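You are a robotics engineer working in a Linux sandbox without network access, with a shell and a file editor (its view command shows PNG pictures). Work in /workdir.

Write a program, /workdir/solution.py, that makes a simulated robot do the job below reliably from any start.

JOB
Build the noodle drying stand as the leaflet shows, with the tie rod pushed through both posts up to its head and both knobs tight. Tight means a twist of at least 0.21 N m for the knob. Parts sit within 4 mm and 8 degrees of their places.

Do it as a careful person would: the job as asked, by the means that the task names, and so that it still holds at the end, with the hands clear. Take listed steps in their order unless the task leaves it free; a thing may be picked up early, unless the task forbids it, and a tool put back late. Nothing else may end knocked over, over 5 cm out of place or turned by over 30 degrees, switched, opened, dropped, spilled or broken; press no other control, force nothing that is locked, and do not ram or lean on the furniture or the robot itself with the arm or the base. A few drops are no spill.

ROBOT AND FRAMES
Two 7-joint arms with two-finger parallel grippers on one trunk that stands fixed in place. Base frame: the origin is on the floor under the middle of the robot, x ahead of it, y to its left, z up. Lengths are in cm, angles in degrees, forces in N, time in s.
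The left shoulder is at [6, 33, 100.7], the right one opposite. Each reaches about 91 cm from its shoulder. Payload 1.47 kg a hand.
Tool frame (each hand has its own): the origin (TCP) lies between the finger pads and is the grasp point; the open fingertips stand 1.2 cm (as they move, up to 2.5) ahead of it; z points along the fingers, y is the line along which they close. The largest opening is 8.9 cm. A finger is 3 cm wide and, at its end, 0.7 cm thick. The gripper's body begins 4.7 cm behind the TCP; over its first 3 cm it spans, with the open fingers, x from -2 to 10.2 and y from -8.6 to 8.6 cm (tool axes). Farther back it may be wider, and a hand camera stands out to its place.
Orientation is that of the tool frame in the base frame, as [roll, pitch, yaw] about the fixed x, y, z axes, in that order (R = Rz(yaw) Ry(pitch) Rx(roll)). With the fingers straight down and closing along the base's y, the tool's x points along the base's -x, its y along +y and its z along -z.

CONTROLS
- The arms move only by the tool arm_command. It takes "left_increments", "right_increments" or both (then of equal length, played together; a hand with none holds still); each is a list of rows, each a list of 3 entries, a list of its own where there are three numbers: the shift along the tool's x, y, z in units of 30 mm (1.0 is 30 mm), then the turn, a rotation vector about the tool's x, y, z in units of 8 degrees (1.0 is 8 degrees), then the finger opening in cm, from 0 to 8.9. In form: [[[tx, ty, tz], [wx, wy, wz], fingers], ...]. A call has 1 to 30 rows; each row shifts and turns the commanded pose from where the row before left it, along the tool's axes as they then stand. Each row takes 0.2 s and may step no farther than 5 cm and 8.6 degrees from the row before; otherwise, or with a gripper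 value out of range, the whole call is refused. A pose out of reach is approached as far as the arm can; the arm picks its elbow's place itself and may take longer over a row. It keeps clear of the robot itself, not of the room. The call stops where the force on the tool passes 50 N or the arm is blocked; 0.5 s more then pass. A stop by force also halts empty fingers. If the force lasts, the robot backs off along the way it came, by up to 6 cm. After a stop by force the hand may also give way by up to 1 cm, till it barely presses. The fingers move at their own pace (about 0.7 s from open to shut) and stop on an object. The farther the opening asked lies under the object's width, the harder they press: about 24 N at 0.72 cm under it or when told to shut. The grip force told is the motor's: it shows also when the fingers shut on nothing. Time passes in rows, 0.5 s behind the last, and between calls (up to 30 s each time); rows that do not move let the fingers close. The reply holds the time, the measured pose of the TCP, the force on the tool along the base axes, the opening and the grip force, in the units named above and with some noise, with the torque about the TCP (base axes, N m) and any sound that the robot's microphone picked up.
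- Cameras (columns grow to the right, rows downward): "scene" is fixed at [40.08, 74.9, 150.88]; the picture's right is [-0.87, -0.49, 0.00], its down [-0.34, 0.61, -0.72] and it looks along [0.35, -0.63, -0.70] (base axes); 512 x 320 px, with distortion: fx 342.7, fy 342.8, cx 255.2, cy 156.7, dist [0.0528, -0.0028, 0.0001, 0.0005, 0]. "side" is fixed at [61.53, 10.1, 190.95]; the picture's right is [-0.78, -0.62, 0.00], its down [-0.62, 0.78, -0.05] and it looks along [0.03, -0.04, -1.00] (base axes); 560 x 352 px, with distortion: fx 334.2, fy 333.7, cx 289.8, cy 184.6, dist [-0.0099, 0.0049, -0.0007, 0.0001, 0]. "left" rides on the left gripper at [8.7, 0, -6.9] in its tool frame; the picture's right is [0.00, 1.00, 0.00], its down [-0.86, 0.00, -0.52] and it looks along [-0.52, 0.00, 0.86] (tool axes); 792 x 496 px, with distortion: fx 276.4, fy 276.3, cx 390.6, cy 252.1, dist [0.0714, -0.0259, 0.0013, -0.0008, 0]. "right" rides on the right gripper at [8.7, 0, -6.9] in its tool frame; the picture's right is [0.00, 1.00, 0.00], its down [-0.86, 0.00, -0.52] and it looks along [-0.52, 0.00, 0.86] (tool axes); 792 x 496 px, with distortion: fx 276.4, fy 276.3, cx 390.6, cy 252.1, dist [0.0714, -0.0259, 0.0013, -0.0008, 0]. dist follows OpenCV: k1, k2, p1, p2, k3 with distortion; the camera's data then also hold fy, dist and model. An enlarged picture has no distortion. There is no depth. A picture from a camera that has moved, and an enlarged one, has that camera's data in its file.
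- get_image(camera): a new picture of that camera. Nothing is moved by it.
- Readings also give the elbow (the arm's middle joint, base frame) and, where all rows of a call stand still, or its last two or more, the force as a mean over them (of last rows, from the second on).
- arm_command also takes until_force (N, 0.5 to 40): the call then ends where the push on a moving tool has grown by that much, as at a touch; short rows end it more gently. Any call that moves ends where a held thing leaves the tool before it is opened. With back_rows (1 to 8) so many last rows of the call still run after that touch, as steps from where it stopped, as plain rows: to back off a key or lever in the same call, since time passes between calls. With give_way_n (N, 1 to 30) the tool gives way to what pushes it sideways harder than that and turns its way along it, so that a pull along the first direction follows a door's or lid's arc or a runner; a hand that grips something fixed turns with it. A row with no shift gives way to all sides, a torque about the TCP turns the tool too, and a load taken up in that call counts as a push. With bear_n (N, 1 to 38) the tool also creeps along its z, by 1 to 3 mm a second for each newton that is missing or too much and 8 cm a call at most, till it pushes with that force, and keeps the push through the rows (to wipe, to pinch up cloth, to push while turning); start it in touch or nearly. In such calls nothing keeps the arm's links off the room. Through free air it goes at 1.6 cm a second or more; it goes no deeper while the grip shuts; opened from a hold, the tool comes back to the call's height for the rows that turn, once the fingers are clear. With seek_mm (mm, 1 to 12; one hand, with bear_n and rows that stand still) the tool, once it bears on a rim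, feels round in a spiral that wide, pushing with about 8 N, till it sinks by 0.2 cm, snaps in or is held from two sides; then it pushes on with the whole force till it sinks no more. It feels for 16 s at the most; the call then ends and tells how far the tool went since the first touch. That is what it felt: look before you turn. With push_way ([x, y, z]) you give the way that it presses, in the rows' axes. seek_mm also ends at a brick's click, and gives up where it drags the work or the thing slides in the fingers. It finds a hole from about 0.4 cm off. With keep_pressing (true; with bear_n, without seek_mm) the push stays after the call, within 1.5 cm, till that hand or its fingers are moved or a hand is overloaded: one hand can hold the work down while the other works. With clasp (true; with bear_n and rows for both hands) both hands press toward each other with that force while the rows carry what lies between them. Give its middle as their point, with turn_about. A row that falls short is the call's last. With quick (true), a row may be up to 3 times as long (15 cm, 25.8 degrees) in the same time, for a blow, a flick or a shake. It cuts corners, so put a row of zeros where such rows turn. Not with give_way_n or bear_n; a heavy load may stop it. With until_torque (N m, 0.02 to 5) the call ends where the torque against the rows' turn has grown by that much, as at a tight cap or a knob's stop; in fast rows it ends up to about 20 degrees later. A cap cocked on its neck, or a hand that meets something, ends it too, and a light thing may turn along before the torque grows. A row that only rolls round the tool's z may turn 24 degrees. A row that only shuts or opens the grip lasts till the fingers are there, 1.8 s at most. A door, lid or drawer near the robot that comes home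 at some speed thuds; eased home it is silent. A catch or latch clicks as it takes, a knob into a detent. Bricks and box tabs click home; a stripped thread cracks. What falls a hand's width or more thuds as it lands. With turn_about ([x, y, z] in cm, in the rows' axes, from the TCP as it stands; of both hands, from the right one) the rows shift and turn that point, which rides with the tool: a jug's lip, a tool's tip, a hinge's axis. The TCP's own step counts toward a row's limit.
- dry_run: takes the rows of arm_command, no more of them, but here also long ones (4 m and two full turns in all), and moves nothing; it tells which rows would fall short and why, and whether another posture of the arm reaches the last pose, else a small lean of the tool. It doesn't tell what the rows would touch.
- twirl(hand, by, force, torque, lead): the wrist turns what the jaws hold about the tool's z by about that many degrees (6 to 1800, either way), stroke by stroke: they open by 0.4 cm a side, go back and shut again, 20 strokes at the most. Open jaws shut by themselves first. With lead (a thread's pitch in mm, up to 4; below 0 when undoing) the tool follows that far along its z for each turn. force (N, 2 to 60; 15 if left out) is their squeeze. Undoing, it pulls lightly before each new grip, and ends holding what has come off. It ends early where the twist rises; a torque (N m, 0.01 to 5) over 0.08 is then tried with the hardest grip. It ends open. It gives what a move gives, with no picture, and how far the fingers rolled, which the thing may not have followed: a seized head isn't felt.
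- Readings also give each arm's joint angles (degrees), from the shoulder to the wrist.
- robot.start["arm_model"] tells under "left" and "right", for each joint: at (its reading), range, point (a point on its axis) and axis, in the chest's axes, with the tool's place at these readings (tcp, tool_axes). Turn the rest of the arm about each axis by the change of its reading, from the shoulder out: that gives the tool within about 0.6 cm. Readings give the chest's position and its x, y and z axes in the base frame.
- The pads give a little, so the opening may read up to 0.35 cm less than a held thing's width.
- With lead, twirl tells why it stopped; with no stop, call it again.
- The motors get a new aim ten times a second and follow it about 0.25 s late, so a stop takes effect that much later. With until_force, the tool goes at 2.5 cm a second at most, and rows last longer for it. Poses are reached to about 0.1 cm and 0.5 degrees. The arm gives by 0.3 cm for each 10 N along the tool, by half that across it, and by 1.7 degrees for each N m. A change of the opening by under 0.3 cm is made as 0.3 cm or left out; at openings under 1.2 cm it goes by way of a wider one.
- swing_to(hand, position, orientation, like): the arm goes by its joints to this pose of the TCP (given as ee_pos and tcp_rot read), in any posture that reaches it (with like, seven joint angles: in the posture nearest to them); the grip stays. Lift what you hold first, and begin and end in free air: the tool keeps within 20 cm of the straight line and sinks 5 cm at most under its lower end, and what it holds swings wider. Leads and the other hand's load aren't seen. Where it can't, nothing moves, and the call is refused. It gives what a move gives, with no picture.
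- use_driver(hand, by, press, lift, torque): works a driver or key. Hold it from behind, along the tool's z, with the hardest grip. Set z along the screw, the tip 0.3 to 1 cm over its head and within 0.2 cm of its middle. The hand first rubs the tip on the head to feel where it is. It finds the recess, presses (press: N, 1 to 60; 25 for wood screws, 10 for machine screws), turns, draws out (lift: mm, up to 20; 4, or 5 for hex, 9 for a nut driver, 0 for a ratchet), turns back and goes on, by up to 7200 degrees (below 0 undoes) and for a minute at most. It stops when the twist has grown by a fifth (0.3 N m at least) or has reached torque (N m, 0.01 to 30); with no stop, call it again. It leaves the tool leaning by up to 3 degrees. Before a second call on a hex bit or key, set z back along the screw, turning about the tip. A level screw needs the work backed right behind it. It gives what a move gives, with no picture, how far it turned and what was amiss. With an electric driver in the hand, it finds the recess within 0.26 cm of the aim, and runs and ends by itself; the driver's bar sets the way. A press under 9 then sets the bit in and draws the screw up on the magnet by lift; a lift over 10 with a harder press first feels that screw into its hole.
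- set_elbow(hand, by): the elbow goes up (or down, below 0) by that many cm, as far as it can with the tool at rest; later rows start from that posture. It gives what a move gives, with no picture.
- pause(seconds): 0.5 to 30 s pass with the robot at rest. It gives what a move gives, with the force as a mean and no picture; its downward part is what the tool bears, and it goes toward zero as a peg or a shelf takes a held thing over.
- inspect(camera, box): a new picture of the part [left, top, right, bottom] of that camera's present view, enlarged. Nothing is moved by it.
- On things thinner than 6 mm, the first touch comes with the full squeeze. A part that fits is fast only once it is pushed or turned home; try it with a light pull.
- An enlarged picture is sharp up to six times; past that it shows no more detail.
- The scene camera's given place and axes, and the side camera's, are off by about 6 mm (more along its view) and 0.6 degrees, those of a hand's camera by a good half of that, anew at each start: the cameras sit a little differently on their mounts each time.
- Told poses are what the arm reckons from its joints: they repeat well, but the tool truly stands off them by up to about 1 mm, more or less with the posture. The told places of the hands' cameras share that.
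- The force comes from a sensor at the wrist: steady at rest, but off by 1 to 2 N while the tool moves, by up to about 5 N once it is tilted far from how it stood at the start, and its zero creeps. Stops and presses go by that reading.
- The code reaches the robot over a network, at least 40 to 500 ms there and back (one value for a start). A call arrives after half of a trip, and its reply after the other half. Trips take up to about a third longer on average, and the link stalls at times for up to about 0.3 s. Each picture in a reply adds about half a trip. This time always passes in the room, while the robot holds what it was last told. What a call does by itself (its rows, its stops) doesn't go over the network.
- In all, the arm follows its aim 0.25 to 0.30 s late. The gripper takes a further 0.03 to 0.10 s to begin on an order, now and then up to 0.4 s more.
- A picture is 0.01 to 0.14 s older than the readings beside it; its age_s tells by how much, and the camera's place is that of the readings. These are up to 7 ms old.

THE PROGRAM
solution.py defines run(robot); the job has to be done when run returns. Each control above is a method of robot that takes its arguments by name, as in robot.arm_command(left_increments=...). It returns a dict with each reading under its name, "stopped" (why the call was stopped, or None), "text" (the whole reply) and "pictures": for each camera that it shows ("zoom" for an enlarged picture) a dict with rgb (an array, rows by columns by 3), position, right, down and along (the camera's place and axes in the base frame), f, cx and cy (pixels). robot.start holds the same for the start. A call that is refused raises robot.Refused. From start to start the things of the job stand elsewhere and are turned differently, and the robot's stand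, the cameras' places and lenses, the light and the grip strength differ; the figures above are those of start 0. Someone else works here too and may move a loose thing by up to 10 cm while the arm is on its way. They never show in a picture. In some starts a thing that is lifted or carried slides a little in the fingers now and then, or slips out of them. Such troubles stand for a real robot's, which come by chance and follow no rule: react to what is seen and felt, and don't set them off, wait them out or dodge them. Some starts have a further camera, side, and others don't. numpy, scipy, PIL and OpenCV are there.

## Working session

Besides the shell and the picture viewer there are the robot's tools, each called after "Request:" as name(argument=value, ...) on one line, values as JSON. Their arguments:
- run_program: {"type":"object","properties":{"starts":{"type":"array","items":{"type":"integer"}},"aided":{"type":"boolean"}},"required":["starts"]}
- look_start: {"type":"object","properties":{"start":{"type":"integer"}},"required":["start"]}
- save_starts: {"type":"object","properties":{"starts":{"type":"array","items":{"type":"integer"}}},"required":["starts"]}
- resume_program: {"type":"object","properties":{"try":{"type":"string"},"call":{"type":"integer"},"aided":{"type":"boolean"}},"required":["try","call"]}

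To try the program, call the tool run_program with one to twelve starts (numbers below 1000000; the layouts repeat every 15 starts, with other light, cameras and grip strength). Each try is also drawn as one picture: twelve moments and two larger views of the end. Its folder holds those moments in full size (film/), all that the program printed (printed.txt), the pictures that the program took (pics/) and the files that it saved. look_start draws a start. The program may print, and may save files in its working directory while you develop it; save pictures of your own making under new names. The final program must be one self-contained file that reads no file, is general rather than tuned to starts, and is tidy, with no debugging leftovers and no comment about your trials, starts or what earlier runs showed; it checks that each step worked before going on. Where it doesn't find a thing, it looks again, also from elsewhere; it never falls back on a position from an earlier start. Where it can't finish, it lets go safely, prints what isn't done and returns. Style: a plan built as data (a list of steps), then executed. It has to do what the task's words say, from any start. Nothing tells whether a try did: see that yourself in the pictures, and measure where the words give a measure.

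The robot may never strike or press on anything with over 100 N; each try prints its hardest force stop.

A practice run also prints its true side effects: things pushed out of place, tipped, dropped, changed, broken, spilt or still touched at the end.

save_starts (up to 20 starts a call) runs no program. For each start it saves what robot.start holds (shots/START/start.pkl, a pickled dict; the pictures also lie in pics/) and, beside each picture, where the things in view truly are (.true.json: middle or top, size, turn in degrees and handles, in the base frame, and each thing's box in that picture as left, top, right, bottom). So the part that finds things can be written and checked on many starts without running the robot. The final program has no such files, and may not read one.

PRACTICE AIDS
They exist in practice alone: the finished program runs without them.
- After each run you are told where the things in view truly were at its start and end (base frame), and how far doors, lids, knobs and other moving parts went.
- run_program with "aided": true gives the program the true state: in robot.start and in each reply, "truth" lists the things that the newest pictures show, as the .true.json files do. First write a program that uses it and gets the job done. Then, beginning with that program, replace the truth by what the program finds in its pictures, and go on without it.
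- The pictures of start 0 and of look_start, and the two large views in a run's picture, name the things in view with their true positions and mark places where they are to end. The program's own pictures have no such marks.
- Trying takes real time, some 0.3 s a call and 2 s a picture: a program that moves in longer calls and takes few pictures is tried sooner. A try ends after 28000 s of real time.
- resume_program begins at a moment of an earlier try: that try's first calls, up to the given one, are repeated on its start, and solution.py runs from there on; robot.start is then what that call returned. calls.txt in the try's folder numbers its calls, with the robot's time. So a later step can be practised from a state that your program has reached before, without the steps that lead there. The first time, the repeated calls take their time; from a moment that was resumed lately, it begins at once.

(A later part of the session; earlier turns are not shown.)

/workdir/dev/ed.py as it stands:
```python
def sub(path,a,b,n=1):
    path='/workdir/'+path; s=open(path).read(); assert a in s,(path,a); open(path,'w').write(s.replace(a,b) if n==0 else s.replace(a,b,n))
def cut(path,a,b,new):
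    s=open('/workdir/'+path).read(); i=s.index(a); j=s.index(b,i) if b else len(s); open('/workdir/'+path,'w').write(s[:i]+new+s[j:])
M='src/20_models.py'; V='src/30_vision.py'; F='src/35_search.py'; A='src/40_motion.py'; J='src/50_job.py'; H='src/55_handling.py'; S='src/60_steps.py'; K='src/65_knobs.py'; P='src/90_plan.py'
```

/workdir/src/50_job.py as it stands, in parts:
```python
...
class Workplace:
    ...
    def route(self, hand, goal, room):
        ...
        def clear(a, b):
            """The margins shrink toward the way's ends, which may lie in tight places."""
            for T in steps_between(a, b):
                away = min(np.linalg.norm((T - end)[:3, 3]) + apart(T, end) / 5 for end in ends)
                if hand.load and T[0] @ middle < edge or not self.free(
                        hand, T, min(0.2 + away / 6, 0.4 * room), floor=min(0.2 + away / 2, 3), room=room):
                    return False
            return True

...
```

```bash
cd /workdir && cat src/60_steps.py src/65_knobs.py src/90_plan.py
```

```text
# ---------------------------------------------------------------- pan, posts and bars

def wall_grasps(pan):
    """Grasps of the pan by an end wall, the outer one first."""
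    grasps = [pan.T @ turn @ pinch([-1.5, end * (PAN_Y - PAN_WALL)], 0, lean, 0.2, 0.6)
              for lean in (40, 45, 50, 30) for turn in turns(Z, 180) for end in ENDS]
    return [(T, 0.25) for T in sorted(grasps, key=lambda T: (T[1, 3] - pan.T[1, 3]) * pan.T[1, 3] < 0)]


def set_pan(job):
    """The pan is taken by one end wall and set between the cleats."""
    transfer = job.plan("pan", job.rig.hands, 1, wall_grasps, turns(Z, 180), lambda hand: facing(0, 40), 0.6)
    hand, pan = transfer.hand, transfer.part
    job.post_watcher(transfer, [0, -hand.sign * 8, 2], -hand.sign * 150, 70)
    job.pick(transfer)

    def above(height):
        return job.board.T @ transfer.seat @ pose(height * Z)

    job.move(hand, above(3) @ inv(pan.T))
    job.lower(hand, above, 1.4, 4, droop=2)
    job.let_go(transfer, "pan")
    job.confirm(pan, job.look(hand))
    job.withdraw()


def stand_post(job, end):
    """A post is taken near its middle, turned upright and put into its socket."""
    seats = [pose([0, end * SOCKET_Y, -SOCKET_DEPTH]) @ turn for turn in turns(Z, 180)]
    transfer = job.plan("post", job.rig.hands, 1, lambda post: astride(post, (2.7, 5.2, 0.2, 7), (0, 10, -15, 20)),
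                        seats, lambda hand: facing(0, 90), 0.55)
    hand, post = transfer.hand, transfer.part
    job.post_watcher(transfer, [0, end * SOCKET_Y, 3], -hand.sign * (100 if end != hand.sign else 130), 35)
    job.pick(transfer)

    def above(height):
        return job.board.T @ transfer.seat @ pose(height * Z)

    job.move(hand, above(SOCKET_DEPTH + 3) @ inv(post.T))
    job.lower(hand, above, SOCKET_DEPTH + 0.8, 8)
    job.let_go(transfer, ("post", end), -6 * hand.T[:3, 2])
    job.confirm(post, job.look(hand))
    job.withdraw()


def fit_bar(job, end):
    """A notched bar is taken at its middle, lowered over the post's stud, and draws the post upright."""
    def grasps(bar):
        """From its notched side."""
        return [(T, width) for T, width in astride(bar, (0, -2.5, 2.5), (45, 50, 35, 20))
                if T[:3, 2] @ bar.T[:3, 2] < -0.5]

    seats = [pose([0, end * SOCKET_Y, SHOULDER_Z - SOCKET_DEPTH]) @ turn for turn in turns(Z, 180)]
    transfer = job.plan("bar", job.rig.hands, 1, grasps, seats, lambda hand: facing(0, 45), 0.55)
    hand, bar, post = transfer.hand, transfer.part, job.built["post", end]
    job.post_watcher(transfer, transfer.seat[:3, 3], -hand.sign * 135, 0)
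    job.pick(transfer)

    def above(height):
        return pose(apply(post.T, (SHOULDER_Z + height) * Z), (job.board.T @ transfer.seat)[:3, :3])

    def sight_post():
        """From beside it, since the bar hides the post's top."""
        job.move(hand, shifted(above(5), 6 * hand.sign * Y - 4 * X) @ inv(bar.T))
        job.measure_load(hand, job.look(hand, [end]))
        hand.go(above(5) @ inv(bar.T))

    job.lower(hand, above, 3.8, 5, prepare=sight_post)
    hand.go(shifted(hand.T, (job.board.T @ transfer.seat - hand.T @ bar.T)[:3, 3] * [1, 1, 0]))
    job.let_go(transfer, ("bar", end))
    job.confirm(bar, job.look(hand, [end]))
    job.withdraw()


# ---------------------------------------------------------------- the tie rod

HOLE_HEIGHT = HOLE_Z - SOCKET_DEPTH
FAR_CORNER, NEAR_CORNER = (4.8, 13.5, -75, 50), (-5.8, -11.5, -25, 68)     # x and y on the board, yaw and lean


def hole_in(post, face):
    """The middle of the cross hole on the post's left (1) or right (-1) face."""
    return apply(post.T, [0, face * np.sign(post.T[1, 1]) * POST_HALF, HOLE_Z])


def tie_rod_at(job, like, depth, dip=0.0, slew=0.0):
    """The tie rod's pose, rolled like the given one, with its tip that deep behind the right post's outer face;
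    it dips and slews by these angles."""
    start = hole_in(job.built["post", -1], -1)
    way = unit(hole_in(job.built["post", 1], -1) - start)
    level = pose(start + (depth - TIE_LONG) * way, turn_onto(like[:3, 2], way) @ like[:3, :3])
    return about(start + POST_HALF * way, rot(Z, slew) @ rot(np.cross(Z, way), dip)) @ level


def depth_of(job, T):
    return (inv(tie_rod_at(job, T, 0)) @ T)[2, 3]


def hold_board(job, x, y, yaw, lean):
    """The left hand's fingertips press the board down at that spot, so that it cannot slide."""
    hand, spot = job.left, apply(job.board.T, [x, y, 0])
    T = pinch(spot, yaw, lean, 0, spot[2])
    hand.grip(0)
    job.travel(hand, shifted(T, 1.2 * Z))
    if not hand.feel(shifted(T, -0.5 * Z), 3):
        raise Trouble("the fingers missed the board")
    hand.play(hand.still(3), bear_n=20, keep_pressing=True, push_way=(-hand.T[2, :3]).tolist())


def push_tie_rod(job, depth, dip):
    """Slides the held tie rod in. The posts lean with the drag and may bind, which drawing back undoes;
    if it stops twice at one depth, its tip is tried round about."""
    hand, aim, farthest = job.right, (dip, 0), -np.inf
    aims = ((dip + down, aside) for size in (0.5, 1) for down, aside in size * np.array([-X, X, Y, -Y])[:, :2])
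    like, tool = hand.T @ hand.load.T, inv(hand.load.T)
    for force in (9, 9, 11, 11, 11, 11, 12, 12, 12, 15):
        if not hand.feel(tie_rod_at(job, like, depth, *aim) @ tool, force, 0.3):
            return
        reached = depth_of(job, hand.T @ hand.load.T)
        note("bound at", reached, aim)
        back = tie_rod_at(job, like, reached - 1.2, *aim) @ tool
        aim, farthest = next(aims, aim) if reached < farthest + 0.2 else aim, max(farthest, reached)
        hand.go(back, tie_rod_at(job, like, reached - 1.2, *aim) @ tool, step=0.5)
        if reached < 1.5:
            break
    raise Trouble("the tie rod does not slide in")


def enter_tie_rod(job):
    """The tie rod is pushed half way through the right post, which then holds it."""
    def grasps(tie):
        """Near its point of balance, the fingers leaning toward the tip, and not so deep as to catch its holder."""
        return [(T, width) for T, width in astride(tie, [10.5 - TIE_LONG / 2], (50, 45, 35), (0, 20, -20), (0.85, 0.45))
                if T[:3, 2] @ tie.T[:3, 2] > 0]

    seats = [pose([0, -SOCKET_Y - POST_HALF - 20, HOLE_HEIGHT], rot(X, -90)) @ turn for turn in turns(Z, 10)]
    transfer = job.plan("tie rod", [job.right], 1, grasps, seats, lambda hand: rot(Y, -15) @ facing(90, 50), 0.6)
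    hand, tie = transfer.hand, transfer.part
    job.post_watcher(transfer, [0, -SOCKET_Y - 3, HOLE_HEIGHT], 170, 20)
    job.pick(transfer)

    def entered(depth):
        return tie_rod_at(job, job.board.T @ transfer.seat, depth)

    job.move(hand, entered(-3) @ inv(tie.T))
    job.aim(hand, lambda: entered(-0.8), [-1])
    hold_board(job, *FAR_CORNER)
    for depth, dip in ((1.5, 0), (4, 1.5), (13, 1.5), (15.7, 0.5)):
        push_tie_rod(job, depth, dip)
    hand.go(entered(15.3) @ inv(tie.T), within=0.15)
    job.let_go(transfer, "tie rod", 4 * Z - 2 * Y)


def is_threaded(job):
    """Measures how the tie rod hangs in the right post, and tells whether it passes through the left one too."""
    tie, pivot = job.built["tie rod"], job.on_board(0, -SOCKET_Y, HOLE_HEIGHT)[:3, 3]
    views, depth = job.look(job.right), depth_of(job, tie.T)

    def hanging(T):
        return doubt([0.15, 0.2, 0.1], 3, inv(T) @ pose(pivot))

    hangs = [tie_rod_at(job, tie.T, depth, dip, slew) for dip in (0, -7, 7.5) for slew in (0, -2.5, 2.5, -5, 5)]
    best_fit(tie, hangs, hanging, views, job.scene)
    job.measure(tie, views, hanging, least=0.45)
    hole = apply(inv(tie.T), hole_in(job.built["post", 1], -1))
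    note("tie", untwist(inv(tie_rod_at(job, tie.T, 0)) @ tie.T), "hole", hole)
    return np.hypot(*hole[:2]) < 0.8 and hole[2] < TIE_LONG - 0.5


def find_left_hole(job):
    """Leads the held tie rod's tip into the left post. The drag in the right post bends the arm aside,
    so the tip is measured on its way, and swung about that post onto the hole's axis at each step."""
    hand, tie, span = job.right, job.right.load, 2 * SOCKET_Y
    for nudge in 0.04 * Z + 0.17 * np.array([0 * X, 0 * X, Z, X, -X, -Z]):
        push_tie_rod(job, span - 1.5, 1)
        for share in (0.4, 0.5, 1):
            job.measure_load(hand, job.look(hand, [1]))
            tip, pivot = apply(hand.T @ tie.T, [TIE_LONG * Z, 5 * Z])
            hole, way = hole_in(job.built["post", 1], -1) + nudge, unit(tip - pivot)
            note("tip off", (tip - hole) @ job.board.T[:3, :3])
            hand.command = hand.T
            ahead = shifted(hand.T, share * ((hole - tip) @ way - 0.25) * way)
            hand.go(about(pivot, turn_onto(way, hole - pivot)) @ ahead)
        hand.feel(shifted(hand.command, 2.2 * way), 9, 0.2)
        note("tip depth", depth_of(job, hand.T @ tie.T) - span)
        if depth_of(job, hand.T @ tie.T) > span + 1.2:
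            return
        hand.go(shifted(hand.command, -4 * way), step=0.5)
    raise Trouble("the tie rod does not find the left post's hole")


def thread_tie_rod(job):
    """The tie rod is taken anew between the posts and led through the left post."""
    hand, tie, span = job.right, job.built["tie rod"], 2 * SOCKET_Y
    if job.left.miss(home(job.left)) < 1:
        hold_board(job, *FAR_CORNER)
    way, point = tie.T[:3, 2], apply(tie.T, (TIE_LONG - max(7.8, depth_of(job, tie.T) - 18)) * Z)
    T = about(point, rot(way, -58)) @ pinch(point, heading(way), 12, 1.2, point[2] - 1.2)
    transfer = Transfer(hand, tie, inv(tie.T) @ T, None, 2 * TIE_RADIUS, 0.8)
    hand.opening = transfer.opening
    back = unit(-T[:3, 2] + way * (way @ T[:3, 2]))
    job.travel(hand, shifted(T, 6 * back))
    if not is_threaded(job):
        job.close_on(transfer, back)
        like, depth = hand.T @ tie.T, depth_of(job, hand.T @ tie.T)

        def entered(depth, dip=0):
            return tie_rod_at(job, like, depth, dip)

        hand.go(like @ pose(min(span - 1.5 - depth, 0) * Z) @ inv(tie.T), step=0.5)
        hand.go(entered(min(depth, span - 1.5), 1) @ inv(tie.T), step=0.5, turn=2)
        find_left_hole(job)
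        push_tie_rod(job, TIE_LONG - 0.7, 0)
        hand.go(shifted(hand.command, -0.3 * entered(0)[:3, 2]), within=0.15)
        job.let_go(transfer, "tie rod", 6 * back)
        if not is_threaded(job):
            raise Trouble("the tie rod has missed the left post")
    job.left.go(shifted(job.left.T, 3 * Z))


def head_gap(job, views):
    """Measures how far the tie rod's head stands off the right post."""
    job.measure_post(-1, views)
    tie = job.built["tie rod"]
    tie.T, tie.shape = tie_rod_at(job, tie.T, TIE_LONG), HEAD
    try:
        outward = [pose(-gap * tie.T[:3, 2]) for gap in np.arange(0, 4, 0.3)]
        job.measure(tie, views, lambda T: doubt([0.1, 0.1, 0.5], 0.5), outward, good=0.7)
    finally:
        tie.T, tie.shape = tie_rod_at(job, tie.T, depth_of(job, tie.T)), TIE
    note("head gap", TIE_LONG - depth_of(job, tie.T))
    return TIE_LONG - depth_of(job, tie.T)


def seat_tie_rod(job):
    """If the tie rod's head stands off its post, the right hand presses it home while the left one holds the board."""
    left, right = job.left, job.right

    def pressing(gap):
        """The upper edge of the shut fingertips on the head, when that stands off the upright post by the gap."""
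        middle = job.on_board(0, -SOCKET_Y - POST_HALF - HEAD_LONG - gap, HOLE_HEIGHT + 0.2)
        return middle @ pose(R=facing(90, 65)) @ pose([-1.5, 0, -fingertip(0)])

    def measured_gap():
        job.watch(left, job.on_board(0, -SOCKET_Y - POST_HALF, HOLE_HEIGHT)[:3, 3], 180, 25, nearest=18)
        return head_gap(job, job.look(left))

    right.opening, forces = 0.0, [12, 16, 22]
    job.travel(right, pressing(6))
    while (gap := measured_gap()) > 0.22:
        if not forces:
            raise Trouble("the tie rod is not in up to its head")
        job.done.discard("upright")
        hold_board(job, *NEAR_CORNER)
        right.go(pressing(gap + 1.3))
        right.feel(pressing(-3), forces.pop(0), 0.15)
        right.go(pressing(6), step=1)
        left.go(shifted(left.T, 1.5 * Z))
    job.withdraw()


# ---------------------------------------------------------------- the knobs

STROKE, PITCH, THREAD_LONG, KNOB_OPENING, TIGHT = 110, 0.1, 0.6, 4.1, 0.21


def knob_grasp(T, yaw, lean=20):
    """The tool's pose round a knob at T. It leans, since upright it would be out of the arm's reach."""
    corner = T[:3, 3] - np.interp(lean, [20, 35, 50, 60], [1.4, 0.5, 0, 0.25]) * rot(Z, yaw) @ X
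    return pinch(corner, yaw, lean, 2 * KNOB_RADIUS, T[2, 3] + 0.4)


def stroke_yaw(job, end):
    """The tool's yaw at the beginning of a stroke."""
    return heading(job.on_board(0, end * SOCKET_Y, 0)[:3, 3] - job.hand_at(end).arm.shoulder) + STROKE / 2


def arc(T, axis, degrees, step=8.0):
    """Poses from T on round the vertical line through the point axis."""
    return [about(axis, rot(Z, turn)) @ T for turn in np.linspace(0, degrees, int(abs(degrees) / step) + 2)[1:]]


def watch_knob(job, end):
    hand, top = job.hand_at(end), job.built["bar", end].T @ pose(BAR_HIGH * Z)
    busy = [hand.T, *arc(hand.T, top[:3, 3], -STROKE / 2, 30),
            *arc(knob_grasp(top, stroke_yaw(job, end)), top[:3, 3], -STROKE, 30)]
    job.watch(job.other(hand), top[:3, 3], -end * 120, 20, busy, 28)


def knob_height(job, end, views):
    """Measures how far the knob stands over its bar."""
    knob, top = job.built["knob", end], job.built["bar", end].T @ pose(BAR_HIGH * Z)
    knob.T = shifted(top, 0.3 * Z)
    job.measure(knob, views, lambda T: doubt([0.06, 0.06, 0.4], 0.1), [pose(rise * Z) for rise in (-0.3, 0.3, 1.0)])
    note("knob on bar", untwist(inv(top) @ knob.T))
    return (knob.T - top)[2, 3]


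def grip_knob(hand):
    hand.grip(0)
    if abs(hand.gap - 2 * KNOB_RADIUS) > 0.4:
        raise Trouble("the fingers did not close on the knob")


def draw_upright(job, end, turn=0.0):
    """The hand that grips a knob draws its post upright and turns it by that angle."""
    hand, knob = job.hand_at(end), job.built["knob", end]
    lean = (job.on_board(0, end * SOCKET_Y, 0) - knob.T)[:3, 3] * [1, 1, 0]
    knob.T = shifted(knob.T, lean)
    hand.go(about(knob.T[:3, 3], rot(Z, turn)) @ shifted(hand.command, lean), step=0.3, turn=1, within=0.12)


def stroke(job, end, turn=STROKE, **options):
    """The fingers shut on the knob, turn it clockwise, open and come back; tells whether it resisted."""
    hand, knob = job.hand_at(end), job.built["knob", end]
    start, axis, lowest = hand.command, knob.T[:3, 3], apply(job.built["bar", end].T, BAR_HIGH * Z)[2]
    grip_knob(hand)
    stopped = hand.play(hand.rows(arc(start, axis, -turn), 1, 8.5), until_torque=0.2, **options)
    knob.T = pose([axis[0], axis[1], max(axis[2] - PITCH * turn / 360, lowest)])
    hand.opening = KNOB_OPENING
    back = arc(hand.command, axis, apart(start, hand.command))[:-1] + [knob_grasp(knob.T, stroke_yaw(job, end))]
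    if hand.play(hand.still() + hand.rows(back, 1, 8.5)):
        raise Trouble("the open fingers met something beside the knob")
    return bool(stopped)


def wring(job, end):
    """Turns the knob on in small steps, until it is well tight; returns the greatest twist that it bore."""
    hand, twists = job.hand_at(end), []
    idle = hand.torque[2]
    grip_knob(hand)
    for goal in arc(hand.command, job.built["knob", end].T[:3, 3], -60, 2.5):
        hand.go(goal, turn=1.3)
        twists.append(hand.torque[2])
        if twists[-1] - idle > 1.7 * TIGHT:
            break
    hand.grip(KNOB_OPENING)
    note("twists", np.array(twists) - idle, hand.torque[2] - idle)
    return max(twists) - max(idle, hand.torque[2])


def start_knob(job, end):
    """A knob is set on the post's stud and given its first turn under a light press."""
    hand, bar = job.hand_at(end), job.built["bar", end]

    def grasps(knob):
        """The plainest first; those from the underside only serve to turn a knob over."""
        ways = sorted(itertools.product((20, 35, 50, 60), range(-180, 180, 20)), key=lambda w: w[0] + abs(w[1]) / 2)
        ahead = knob.T[:3, 3] - hand.arm.shoulder if abs(knob.T[2, 2]) > 0.7 else -Z
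        return [(T @ knob_grasp(np.eye(4), heading(ahead @ T[:3, :3]) - end * turn, lean), 2 * KNOB_RADIUS)
                for T in KINDS["knob"].twins(knob.T)[:2] for lean, turn in ways]

    seats = [pose([0, end * SOCKET_Y, SHOULDER_Z + BAR_HIGH - SOCKET_DEPTH]) @ turn for turn in turns(Z, 5)]
    transfer = job.plan("knob", [hand], end, grasps, seats, lambda hand: facing(stroke_yaw(job, end), 20), 0.55)
    knob = transfer.part
    job.pick(transfer)

    def above(height):
        return pose(apply(bar.T, (BAR_HIGH + THREAD_LONG + height) * Z), (job.board.T @ transfer.seat)[:3, :3])

    job.move(hand, above(3.5) @ inv(knob.T))
    watch_knob(job, end)
    job.look(hand, [end])
    job.lower(hand, above, 1.6, 3, [end])
    knob.key = "knob", end
    job.unload(hand)
    for turn in (STROKE / 2, STROKE, STROKE):
        stroke(job, end, turn, bear_n=3, push_way=(-hand.T[2, :3]).tolist())
    hand.go(shifted(hand.T, 3.5 * Z), step=2)


def tighten_knob(job, end):
    """With its post drawn upright, the knob is run down in quick strokes and tightened in a slow one."""
    hand, knob = job.hand_at(end), job.built["knob", end]
    hand.opening = KNOB_OPENING
    job.travel(hand, shifted(knob_grasp(knob.T, stroke_yaw(job, end)), 3.5 * Z))
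    watch_knob(job, end)
    knob_height(job, end, job.look(hand, [end]))
    hand.go(knob_grasp(knob.T, stroke_yaw(job, end)), step=1)
    grip_knob(hand)
    draw_upright(job, end)
    if not any(stroke(job, end) for _ in range(24)):
        raise Trouble("the knob turns without getting tight")
    if wring(job, end) < 1.2 * TIGHT:
        raise Trouble("the knob cannot be made tight")
    hand.go(shifted(hand.T, 3.5 * Z), step=2)
    if knob_height(job, end, job.look(hand, [end])) > 0.25:
        raise Trouble("the knob is stuck above its bar")
    job.withdraw()


def bar_error(job, end):
    return untwist(inv(job.on_board(0, end * SOCKET_Y, 0)) @ job.built["bar", end].T)


def true_up(job):
    """The tie rod's friction can hold the posts leaning; both hands set them upright and the bars square."""
    def grasp(end):
        return knob_grasp(job.built["knob", end].T, stroke_yaw(job, end) - STROKE / 2)

    for end in ENDS:
        job.hand_at(end).opening = KNOB_OPENING
        job.travel(job.hand_at(end), shifted(grasp(end), 3.5 * Z))
    for tolerance in (0.1, 0.15, 0.2, 0.3):
        job.look(job.left, ENDS)
        errors = [bar_error(job, end) for end in ENDS]
        if all(np.hypot(*error[:2]) < tolerance and abs(error[5]) < 10 * tolerance for error in errors):
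            return job.withdraw()
        for end in ENDS:
            job.hand_at(end).go(grasp(end), step=1)
            grip_knob(job.hand_at(end))
        for end, error in zip(ENDS, errors):
            draw_upright(job, end, np.clip(-error[5], -3, 3))
        for hand in job.rig.hands:
            hand.grip(KNOB_OPENING)
        for hand in job.rig.hands:
            hand.go(shifted(hand.T, 3.5 * Z), step=2)
    raise Trouble("the posts do not stay upright")


# ---------------------------------------------------------------- the drying rods

def lay_rod(job, notch):
    """A drying rod is laid into the notches that far ahead of the posts, and slid along till it is centred."""
    height = SHOULDER_Z - SOCKET_DEPTH + NOTCH_FLOOR + ROD_RADIUS
    seats = [pose([notch, 0, height], rot(X, way)) @ turn for way in (90, -90) for turn in turns(Z, 5)]
    transfer = job.plan("rod", job.rig.hands, -1,
                        lambda rod: astride(rod, (0, -2, 2), (50, 45, 35, 20), (0, 20, -20)), seats,
                        lambda hand: rot(Y, -np.clip(8 + 2.5 * notch, 0, 30)) @ facing(-90 * hand.sign, 50), 0.35)
    hand, rod = transfer.hand, transfer.part
    job.post_watcher(transfer, [0, -hand.sign * 9, height], 180, 52, 28)
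    job.pick(transfer)

    def above(lift):
        """The rod's pose over the notches as they truly stand, in the middle of the board."""
        seat, bars = job.board.T @ transfer.seat, [job.built["bar", end].T for end in ENDS]
        a, b = (apply(T, [notch * np.sign(T[0, 0]), 0, NOTCH_FLOOR + ROD_RADIUS + lift]) for T in bars)
        way = unit(b - a) * np.sign((b - a) @ seat[:3, 2])
        return pose(a + way * (way @ (seat[:3, 3] - a)), turn_onto(seat[:3, 2], way) @ seat[:3, :3])

    job.look(job.other(hand), ENDS)
    job.move(hand, above(4) @ inv(rod.T))
    job.lower(hand, above, 1.8, 2, [-hand.sign], within=0.6)
    out = -unit(hand.T[:3, 2] * [1, 0, 1])
    for _ in range(4):
        tool = hand.T
        job.let_go(transfer, ("rod", notch), 5 * out)
        offset = job.confirm(rod, job.look(hand), (0.7, 1.5, 0.6))[1]
        if abs(offset) < 0.15:
            return
        transfer.grasp = inv(rod.T) @ tool
        job.close_on(transfer, out)
        hand.go(shifted(hand.T, -offset * job.board.T[:3, 1]), within=0.1)
    raise Trouble("the rod does not stay in the middle")


def inspect_stand(job):
    """A last look from above: every rod has to lie in its notches, and both posts have to stand upright."""
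    steps, views = set(job.done), job.take_another_look()
    for end in ENDS:
        job.measure_bar(end, views)
        if np.hypot(*bar_error(job, end)[:2]) > 0.35:
            job.done.discard("upright")
    if steps - job.done:
        raise Trouble("something has moved since it was placed")


# ---------------------------------------------------------------- the plan

ATTEMPTS = 6

# Each step: what it is for, the key under which it counts as done, and the function with its arguments.
PLAN = [("look over the table", "survey", Job.survey),
        ("flour pan", "pan", set_pan),
        ("left post", ("post", 1), stand_post, 1),
        ("right post", ("post", -1), stand_post, -1),
        ("tie rod through the right post", "tie rod", enter_tie_rod),
        ("tie rod through the left post", "threaded", thread_tie_rod),
        ("tie rod up to its head", "tied", seat_tie_rod),
        ("left bar", ("bar", 1), fit_bar, 1),
        ("right bar", ("bar", -1), fit_bar, -1),
        ("left knob on its stud", ("knob", 1), start_knob, 1),
        ("left knob tight", ("tight", 1), tighten_knob, 1),
        ("right knob on its stud", ("knob", -1), start_knob, -1),
        ("right knob tight", ("tight", -1), tighten_knob, -1),
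        ("posts upright", "upright", true_up),
        ("tie rod still up to its head", "still tied", seat_tie_rod),
        # In this order the rods keep the stand in balance, and the fingers have room beside each.
        *[(f"drying rod at {notch:+} cm", ("rod", notch), lay_rod, notch)
          for notch in (-3.6, 9.6, -6.6, 6.6, -9.6, 3.6)],
        ("last look, hands clear", "clear", inspect_stand)]


def run(robot):
    carry_out(Job(robot))


def carry_out(job):
    failures, troubled = collections.Counter(), False
    while pending := [step for step in PLAN if step[1] not in job.done]:
        name, key, action, *arguments = pending[0]
        try:
            if troubled:
                job.clear_away()
                if "survey" in job.done:
                    job.take_another_look()
                troubled = False
                continue
            note("step", job, name)
            action(job, *arguments)
            job.done.add(key)
        except Trouble as trouble:
            print(f"{name}: {trouble}")
            note("trouble", trouble)
            failures[key] += 1
            job.setbacks += 1
            troubled = True
            if failures[key] == ATTEMPTS:
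                with contextlib.suppress(Trouble):
                    job.clear_away()
                print("Not done:", ", ".join(step[0] for step in pending))
                return
    print("The stand is built.")
```

```bash
cd /workdir && cat src/40_motion.py; cat /tmp/t1.py; cat dev/twin.py; cat dev/replay.py
```

```text
# ---------------------------------------------------------------- the arms

PLAIN_POSTURE, JOINT_EASE = np.array([0, 10, 0, 100, 0, 45, 0]), np.array([350, 240, 120, 200, 180, 140, 180])


def facing(yaw, lean=0.0):
    """Tool orientation: fingers down, camera toward yaw, then the fingers leant that way too."""
    return rot(Z, yaw) @ rot(Y, -lean) @ np.diag([1.0, -1.0, -1.0])


class Arm:
    """An arm's joints and lengths."""

    def __init__(self, model, chest):
        self.points, self.axes, self.zero = np.add(model["point"], chest), model["axis"], np.array(model["at"])
        self.tool = pose(np.add(model["tcp"], chest), np.transpose(model["tool_axes"]))
        self.low, self.high = np.transpose(model["range"]) + [[22], [-22]]
        self.low[5] = -45       # bent back farther, the camera would meet the forearm
        self.shoulder, elbow, wrist = self.points[[0, 3, 4]]
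        self.length = np.linalg.norm(elbow - self.shoulder) + np.linalg.norm(wrist - elbow)
        self.wrist = apply(inv(self.tool), wrist)

    def reaches(self, T, spare=1.0):
        """Whether the arm has that much length to spare at the pose, with the wrist not wound up."""
        d = T[:3, 3] + self.wrist[2] * T[:3, 2] - self.shoulder
        length = np.hypot(d @ T[:3, 2], np.linalg.norm(np.cross(d, T[:3, 2])) - np.hypot(*self.wrist[:2]))
        return length < self.length - spare and (apart(T, facing(heading(d), 45)) < 140 or T[2, 2] < -0.9)

    def tool_at(self, joints):
        T = np.eye(4)
        for point, axis, turn in zip(self.points, self.axes, joints - self.zero):
            T = T @ about(point, rot(axis, turn))
        return T @ self.tool

    def posture(self, first, last):
        """Joint angles for the first pose from which the last is reached with the elbow up and every joint
        far from its ends; and whether both poses can be had that way."""
        def solve(goal, seed):
            def misfit(joints):
                return np.r_[untwist(inv(goal) @ self.tool_at(joints)), (joints - PLAIN_POSTURE) / JOINT_EASE]
            return least_squares(misfit, seed, bounds=(self.low, self.high), ftol=1e-3, x_scale=30)

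        turn = -np.sign(self.shoulder[1]) * heading(last[:3, 3] - self.shoulder)
        ends = [solve(last, [turn, 20, 0, 100, roll, 50, -roll]) for roll in (0, 110, -110)]
        start, end = min(((solve(first, end.x), end) for end in ends), key=lambda pair: pair[0].cost + pair[1].cost)
        return start.x, np.abs(np.r_[start.fun[:6], end.fun[:6]]).max() < 0.2


class Hand:
    """One arm with its gripper and camera."""

    def __init__(self, rig, side):
        self.rig, self.side, self.sign = rig, side, 1 if side == "left" else -1
        self.mount, self.opening, self.load, self.trail = Mount(), 8.9, None, []
        self.arm = Arm(rig.robot.start["arm_model"][side], rig.robot.start["chest position"])

    def read(self, reply):
        R = Rotation.from_euler("xyz", reply[self.side + "_tcp_rot"], degrees=True).as_matrix()
        self.T = pose(reply[self.side + "_ee_pos"], R)
        self.force, self.torque, self.joints = (np.array(reply[self.side + key], float)
                                                for key in ("_ft_force", "_wrist_torque", "_joint angles"))
        self.gap = reply[self.side + "_finger_gap"]

    def miss(self, goal):
        return np.linalg.norm(self.T[:3, 3] - goal[:3, 3])

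    def rows(self, goals, step, turn):
        rows, here = [], self.command
        for goal in goals:
            shift, spin = goal[:3, 3] - here[:3, 3], rotvec(inv(here) @ goal)
            n = int(max(np.linalg.norm(shift) / step, np.linalg.norm(spin) / turn)) + 1
            rows += [[(shift @ between(here, goal, i / n)[:3, :3] / n / 3).tolist(), (spin / n / 8).tolist(),
                      self.opening] for i in range(n)]
            here = goal
        return rows

    def arrive(self, goal):
        """Reckons the commanded pose: the servo's small errors are averaged, larger ones made up for at once."""
        near = self.miss(goal) < 0.2 and apart(self.T, goal) < 1
        self.command = between(goal, self.T, 0.25) if near else self.T

    def play(self, rows, **options):
        """Runs the rows; returns why they were stopped, if they were."""
        way = [self.command]
        for shift, spin, _ in rows:
            way.append(way[-1] @ twist(np.r_[np.multiply(shift, 3), np.multiply(spin, 8)]))
        stopped = self.rig.call("arm_command", **{self.side + "_increments": rows}, **options)["stopped"]
        if stopped or self.miss(way[-1]) > 1:
            fine = [between(a, b, share / 8) for a, b in zip(way, way[1:]) for share in range(8)] + way[-1:]
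            last = int(np.argmin([self.miss(T) + apart(self.T, T) / 10 for T in fine]))
            way = fine[:last:8] + [fine[last]]
        self.trail += way[1:]
        self.arrive(way[-1])
        if self.load and ("left the tool" in (stopped or "") or self.gap < self.load.gap - 0.25):
            self.trail = []
            raise Slipped(f"the {self.load.name} slipped out of the fingers")
        return stopped

    def go(self, *goals, step=4.0, turn=8.0, within=0.4):
        """Moves straight through the poses; any stop on the way is trouble."""
        for _ in range(3):
            rows = self.rows(goals, step, turn)
            for first in range(0, len(rows), 30):
                stopped = self.play(rows[first:first + 30])
                if stopped:
                    raise Trouble(f"the {self.side} hand was stopped: {stopped}")
            goals = goals[-1:]
            if not within < self.miss(goals[0]) < 3:
                break
        if self.miss(goals[0]) > 1.0:
            raise Trouble(f"the {self.side} hand could not get to {goals[0][:3, 3].round(1)}")

    def feel(self, goal, force, step=0.25):
        """Moves slowly toward the pose until the push has grown by that force; tells whether it did."""
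        step = max(step, self.miss(goal) / 28)
        return bool(self.play(self.rows([goal], step, 2.0), until_force=force))

    def still(self, rows=1):
        return [[[0, 0, 0], [0, 0, 0], self.opening]] * rows

    def grip(self, opening):
        self.opening = float(np.clip(opening, 0, 8.9))
        self.play(self.still())

    def swing(self, goal, next_goal):
        """Goes by the joints to a pose in free air, in a posture that suits the pose to come."""
        like = self.arm.posture(goal, next_goal)[0].tolist()
        try:
            self.rig.call("swing_to", hand=self.side, position=goal[:3, 3].tolist(), like=like,
                          orientation=Rotation.from_matrix(goal[:3, :3]).as_euler("xyz", degrees=True).tolist())
            self.arrive(goal)
        except Trouble:
            self.go(goal)


class Rig:
    """The robot's two hands, kept up to date with every reply."""

    def __init__(self, robot):
        self.robot, self.moved = robot, False
        self.left, self.right = self.hands = [Hand(self, side) for side in ("left", "right")]
        for hand in self.hands:
            hand.read(robot.start)
            hand.command = hand.T

    def call(self, name, **arguments):
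        if self.moved and name == "get_image":
            time.sleep(0.6)     # a picture is older than its readings, so the arms have to be at rest
        self.moved = name != "get_image"
        try:
            reply = getattr(self.robot, name)(**arguments)
        except self.robot.Refused as refusal:
            raise Trouble(f"{name} was refused: {refusal}")
        if "left_ee_pos" in reply:
            for hand in self.hands:
                hand.read(reply)
        return reply

    def view(self, hand, picture):
        return View(picture, hand.mount, {h.side: h.T for h in self.hands}, {h.side: h.gap for h in self.hands})

    def look(self, hand):
        return self.view(hand, self.call("get_image", camera=hand.side)["pictures"][hand.side])
import sys; L=int(sys.argv[1]); sys.argv=['x']; __name__='m'
exec(open('/workdir/dev/twin.py').read())
ATTEMPTS=1
def why(job,hand,T,margin,floor):
    out=[]
    if not hand.arm.reaches(T): out.append('reach')
    movers=[('grip',gripper(round(max(hand.gap,hand.opening),1)),T),('cam',CAMERA,T)]+([('load',hand.load.shape,T@hand.load.T)] if hand.load else [])
    for nm,shape,W in movers:
        for p in job.stand+job.loose:
            if touch(shape,W,p.shape,p.T,margin): out.append(nm+'-'+p.name)
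        if apply(W,shape.points)[:,2].min()<job.table+floor: out.append(nm+'-table')
    return out
_r=Workplace.route
def route(self,hand,goal,room):
    r=_r(self,hand,goal,room)
    if r is None and room==1.0:
        T=hand.T if hand.load else goal
        sys.stdout=sys.__stdout__; print('from',hand.T[:3,3],'to',goal[:3,3],'bars',[p.T[:3,3] for p in self.stand if p.name=='bar'])
        for way in (Y,-Y,-X,-T[:3,2],Z,Y+Z/4,-Y+Z/4):
            print(way,[(d,why(self,hand,shifted(T,d*way),min(.2+d/6,.4),min(.2+d/2,3))) for d in (0,1.5,3,4.5,6,9,12)])
    return r
Workplace.route=route
play(make(L,L))
"""Kinematic dry run: planning only, with true poses plus noise."""
import sys,glob,pickle,json,os
for f in sorted(glob.glob('/workdir/src/*.py')): exec(compile(open(f).read(),f,'exec'))
np.set_printoptions(precision=1, suppress=True, linewidth=170)
src=open('/workdir/dev/off.py').read(); exec(src[src.index('def lying'):src.index('def flat_spread')])
OUT=[]
def note(*t):
    if t and isinstance(t[0],str) and t[0]=='step': OUT.append('== '+t[2])
    if t and isinstance(t[0],str) and t[0]=='trouble':
        import traceback
        OUT.append('!! '+str(t[1])+' '+' < '.join(f'{f.name}:{f.lineno}' for f in traceback.extract_tb(t[1].__traceback__)[::-1][:5]))
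class Robot:
    class Refused(Exception): pass
    def __init__(s,n): s.start=pickle.load(open(f'/workdir/shots/{n%15}/start.pkl','rb'))
def _play(self,rows,**o):
    T=self.command
    for shift,spin,_ in rows: T=T@twist(np.r_[np.multiply(shift,3),np.multiply(spin,8)]); self.trail.append(T)
    self.T=self.command=T
    self.gap=self.opening if self.opening>0 else (0 if sys._getframe(2).f_code.co_name in('hold_board','thread_tie_rod') and self.side=='left' or self.gap==0 else getattr(self,'next_width',0))
    if self.opening==0 and self.side=='left' and any(f.name=='hold_board' for f in __import__('traceback').extract_stack()): self.gap=0
    if self.opening==0 and any(f.name=='seat_tie_rod' for f in __import__('traceback').extract_stack()): self.gap=0
    if 'until_torque' in o: return 'stop'
def _swing(self,goal,nxt):
    q,ok=self.arm.posture(goal,nxt)
    if not ok: OUT.append(f'   uneasy {self.side} {nxt[:3,3]} {q}')
    self.T=self.command=goal
Hand.play=_play; Hand.swing=_swing; Rig.look=lambda s,h:None
_co=Job.close_on
def _close(self,t,out):
    t.hand.next_width=t.width; _co(self,t,out); t.hand.next_width=2*KNOB_RADIUS
    T=t.hand.T; OUT.append(f'   pick {t.hand.side} {t.part.name} at {T[:3,3]} z{T[:3,2]} y{T[:3,1]} play {(t.opening-t.width)/2:.2f}')
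Job.close_on=_close
_lg=Job.let_go
def _let(self,t,key,*a):
    T=t.hand.T; q,ok=t.hand.arm.posture(T,T); OUT.append(f'   drop {t.hand.side} at {T[:3,3]} z{T[:3,2]} x{T[:3,0]} {"" if ok else "UNEASY"}'); _lg(self,t,key,*a)
Job.let_go=_let
_feel=Hand.feel
def _f(self,goal,force,step=0.25):
    who=sys._getframe(1).f_code.co_name
    if who=='lower': goal=shifted(goal,0.5*Z)
    if who=='set_down': goal=shifted(goal,0.6*Z)
    if who=='seat_tie_rod' and self.side=='right': goal=shifted(self.T,0.3*Y)
    _feel(self,goal,force,step); return who in('hold_board','seat_tie_rod')
Hand.feel=_f
Workplace.measure=lambda *a,**k:None
Workplace.follow_stand=lambda *a,**k:None
Workplace.take_stock=lambda *a,**k:None
GAPS=itertools.cycle([1.5,0.0])
def head_gap(job,views):
    tie=job.built['tie rod']; tie.T=tie_rod_at(job,tie.T,TIE_LONG); return next(GAPS)
def spots_seen(*a): return 1
def best_fit(*a): return 1,99
OFF=itertools.cycle([0.3,0.0])
def end_shift(rod,*a): return next(OFF)
Workplace.still_there=lambda *a:True
def colour_map(views,*a):
    m=np.ones(((AREA[1]-AREA[0])/CELL).round().astype(int),np.float32)
    for p in JOB[0].scene:
        for c in ((apply(p.T,p.shape.points)[:,:2]-AREA[0])/CELL).astype(int): cv2.circle(m,(int(c[1]),int(c[0])),6 if p.name in('rod','pan','board') else 2,0,-1)
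        if p.name in('pan','board'): cv2.fillConvexPoly(m,cv2.convexHull(((apply(p.T,p.shape.points)[:,:2]-AREA[0])/CELL).astype(np.int32)[:,::-1].copy()),0)
    return m,None
JOB=[None]
def wring(job,end): return 1
def knob_height(job,end,views):
    job.built['knob',end].T=job.built['bar',end].T@pose(BAR_HIGH*Z); return 0
NAMES={'base board':'board','flour pan':'pan','notched bar':'bar','drying rod':'rod'}
def make(n,seed):
    rng=np.random.default_rng(seed); job=Job(Robot(n)); S=truth_scene(n)
    for p in S:
        p.name=NAMES.get(p.name,p.name); p.T=shifted(p.T,rng.normal(0,0.06,3)*[1,1,0.5]); p.home=p.T; p.askew=False
    job.board=[p for p in S if p.name=='board'][0]; job.loose=[p for p in S if p.name!='board']; job.done.add('survey')
    for h in job.rig.hands: h.T=h.command=home(h)
    return job
def play(job,verbose=False,tag=''):
    import io
    JOB[0]=job; OUT.clear(); t=time.time()
    with contextlib.redirect_stdout(io.StringIO()): carry_out(job)
    bad=[]
    for i,l in enumerate(OUT):
        if l.startswith('=='): step=l
        if l.startswith('!!') or 'uneasy' in l.lower() or 'play 0.20' in l: bad.append(step+' '+l)
    print(tag,'done' if 'clear' in job.done else 'FAILED','%.0fs'%(time.time()-t))
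    print('\n'.join(OUT) if verbose else '\n'.join(dict.fromkeys(bad)),flush=True)
if __name__=='__main__':
    for n in eval(sys.argv[1]): play(make(n,n),len(sys.argv)>2,n)
"""Twin from a saved state: replay.py state.pkl [steps] [v]"""
import sys; args=sys.argv[1:]; sys.argv=['x']; __name__='m'
exec(open('/workdir/dev/twin.py').read())
def from_state(path):
    st=pickle.load(open(path,'rb')); r=Robot(0); r.start=dict(r.start); r.start['arm_model']=st['arm_model']; r.start['chest position']=st['chest']
    job=Job(r); parts=[]
    for n,T,h,key,seat in st['parts']:
        p=Part(n,KINDS[n].shape,T); parts.append(p); p.key=key; p.seat=seat; p.askew=False
    job.table=st['table']; job.board=parts[0]; job.built={k:parts[i] for k,i in st['built'].items()}; job.loose=[parts[i] for i in st['loose']]; job.done=set(st['done'])|({'still tied'} if 'upright' in st['done'] else set())
    for h in job.rig.hands: h.T=h.command=home(h); h.opening=h.gap=st['hands'][h.side][2]
    return job
_go=Hand.go
def _g(self,*goals,**k):
    if self.load and len(args)>2: OUT.append(f'      carry {self.load.name} '+' '.join(str((g@self.load.T)[:3,3]) for g in goals))
    _go(self,*goals,**k)
Hand.go=_g
if args:
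    job=from_state(args[0]); n=int(args[1]) if len(args)>1 else 99
    first=[i for i,s in enumerate(PLAN) if s[1] not in job.done][0]; PLAN[:]=PLAN[:first+n]; ATTEMPTS=1
    play(job,len(args)>2)
```

```bash
cd /workdir && python3 - <<'E'
import sys; sys.path.insert(0,'dev')
from ed import *
sub(J,"floor=min(0.2 + away / 2, 3), room=room)","floor=min(0.2 + away / 2, 1.2 * room), room=room)")
E
grep -n "1.2 \* room" src/50_job.py | awk '{print length($0)": "$0}'
(python3 dev/twin.py "[0,12,3,6]" v > /tmp/tw_a.txt 2>&1 &) ; python3 dev/twin.py "[13,14,9]" v > /tmp/tw_b.txt 2>&1; sleep 25; grep -E "^[0-9]+ |!!|UNEASY|uneasy|knob at" /tmp/tw_a.txt /tmp/tw_b.txt
```

```text
119: 76:                        hand, T, min(0.2 + away / 6, 0.4 * room), floor=min(0.2 + away / 2, 1.2 * room), room=room):
/tmp/tw_a.txt:0 done 25s
/tmp/tw_a.txt:   pick left knob at [58.1 15.1 77.2] z[ 0.3  0.  -0.9] y[ 0. -1.  0.] play 0.55
/tmp/tw_a.txt:   pick right knob at [56.1 -1.7 77.2] z[ 0.3  0.2 -0.9] y[ 0.5 -0.8 -0. ] play 0.55
/tmp/tw_a.txt:12 done 26s
/tmp/tw_a.txt:   pick left knob at [55.6  8.5 77.2] z[ 0.3 -0.2 -0.9] y[-0.4 -0.9 -0. ] play 0.55
/tmp/tw_a.txt:   pick right knob at [56.6 -8.7 77.2] z[ 0.3  0.1 -0.9] y[ 0.4 -0.9  0. ] play 0.55
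/tmp/tw_a.txt:3 done 23s
/tmp/tw_a.txt:   pick left knob at [57.8 11.  77.3] z[ 0.3 -0.1 -0.9] y[-0.4 -0.9  0. ] play 0.55
/tmp/tw_a.txt:   pick right knob at [55.8 -1.4 77.3] z[ 0.3  0.2 -0.9] y[ 0.5 -0.8 -0. ] play 0.55
/tmp/tw_b.txt:13 done 23s
/tmp/tw_b.txt:   pick left knob at [55.7  7.4 77.2] z[ 0.3 -0.2 -0.9] y[-0.5 -0.9 -0. ] play 0.55
/tmp/tw_b.txt:   pick right knob at [ 56.4 -10.4  77.2] z[ 0.3  0.1 -0.9] y[ 0.4 -0.9 -0. ] play 0.55
/tmp/tw_b.txt:14 done 25s
/tmp/tw_b.txt:   pick left knob at [58.   3.5 77.2] z[ 0.3 -0.2 -0.9] y[-0.5 -0.9  0. ] play 0.55
/tmp/tw_b.txt:   pick right knob at [55.6 -9.1 77.3] z[ 0.3  0.1 -0.9] y[ 0.4 -0.9 -0. ] play 0.55
/tmp/tw_b.txt:9 done 24s
/tmp/tw_b.txt:   pick left knob at [57.3 12.5 77.2] z[ 0.3 -0.1 -0.9] y[-0.4 -0.9 -0. ] play 0.55
/tmp/tw_b.txt:   pick right knob at [55.1 -3.6 77.3] z[ 0.3  0.2 -0.9] y[ 0.5 -0.9  0. ] play 0.55
```

```bash
cd /workdir && ls runs/039_start129/state_* | tr '\n' ' '; (python3 dev/twin.py "[1,2,4,5,7,8,10,11]" v > /tmp/tw_b.txt 2>&1 &); python3 dev/replay.py runs/039_start129/state_272.pkl 1 v; grep -n "CAMERA" src/20_models.py; grep -n -A22 "^def gripper" src/20_models.py
```

```text
runs/039_start129/state_026.pkl runs/039_start129/state_051.pkl runs/039_start129/state_081.pkl runs/039_start129/state_107.pkl runs/039_start129/state_132.pkl runs/039_start129/state_162.pkl runs/039_start129/state_187.pkl runs/039_start129/state_215.pkl runs/039_start129/state_244.pkl runs/039_start129/state_272.pkl runs/039_start129/state_302.pkl runs/039_start129/state_331.pkl runs/039_start129/state_403.pkl runs/039_start129/state_435.pkl runs/039_start129/state_521.pkl runs/039_start129/state_543.pkl runs/039_start129/state_553.pkl runs/039_start129/state_584.pkl runs/039_start129/state_616.pkl runs/039_start129/state_641.pkl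 runs/039_start129/state_671.pkl runs/039_start129/state_704.pkl runs/039_start129/state_737.pkl  FAILED 1s
== left knob on its stud
   pick left knob at [57.3 12.6 77.3] z[ 0.3 -0.1 -0.9] y[-0.4 -0.9  0. ] play 0.55
      carry knob [54.9 13.5 76.1]
      carry knob [54.9 13.5 76.1] [54.9 13.5 76.1] [54.9 13.5 84.1] [54.9 13.5 84.1] [ 60.   13.6 100.1] [ 60.   13.6 100.1] [ 60.   13.6 100.1] [ 60.   13.6 100.1] [ 72.   13.6 100.1]
      carry knob [72.  13.6 98.2]
      carry knob [72.  13.6 98.2]
171:CAMERA = Shape([(7, 10.7, -1.4, 1.4, -10.5, -6.6), (3.5, 8, -0.7, 0.7, -13.6, -9)], spacing=1.0)
161:def gripper(gap):
162-    """Boxes round the fingers, their links, the gripper's body and the wrist, in the tool frame."""
163-    tip, y = fingertip(gap), gap / 2
164-    return Shape(mirrored([(-1.5, 1.5, y, y + 0.7, tip - 2, tip), (-1.5, 1.5, y, y + 1.3, -6, tip - 0.9),
165-                           (-1.6, 1.6, y, y + 2.2, -6, tip - 4.2), (-1.2, 1.2, y, y + 3.5, -6, tip - 5.2),
166-                           (-1.2, 1.2, y, y + 4.8, -9.3, tip - 6.2)], 1)
167-                 + [(-2.6, 2.6, -5, 5, -8, -4.7), (-3.7, 3.7, -5.1, 5.1, -16.5, -8),
168-                    (-5.9, -3, -2.5, 2.5, -12.8, -8.2), (-4.3, 4.3, -5.3, 5.3, -29, -16.5)], spacing=1.0)
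169-
170-
171-CAMERA = Shape([(7, 10.7, -1.4, 1.4, -10.5, -6.6), (3.5, 8, -0.7, 0.7, -13.6, -9)], spacing=1.0)
172-EYE = np.array([8.7, 0, -6.9])
173-
174-
175-def touch(a, T_a, b, T_b, margin):
176-    """Whether two shapes at these poses come nearer to each other than the margin."""
177-    T = inv(T_a) @ T_b
178-    return a.contains(apply(T, b.points), margin).any() or b.contains(apply(inv(T), a.points), margin).any()
179-
180-
181-class Part:
182-    """A thing and its pose: in the base frame, or in the tool frame of the hand that holds it."""
183-
```

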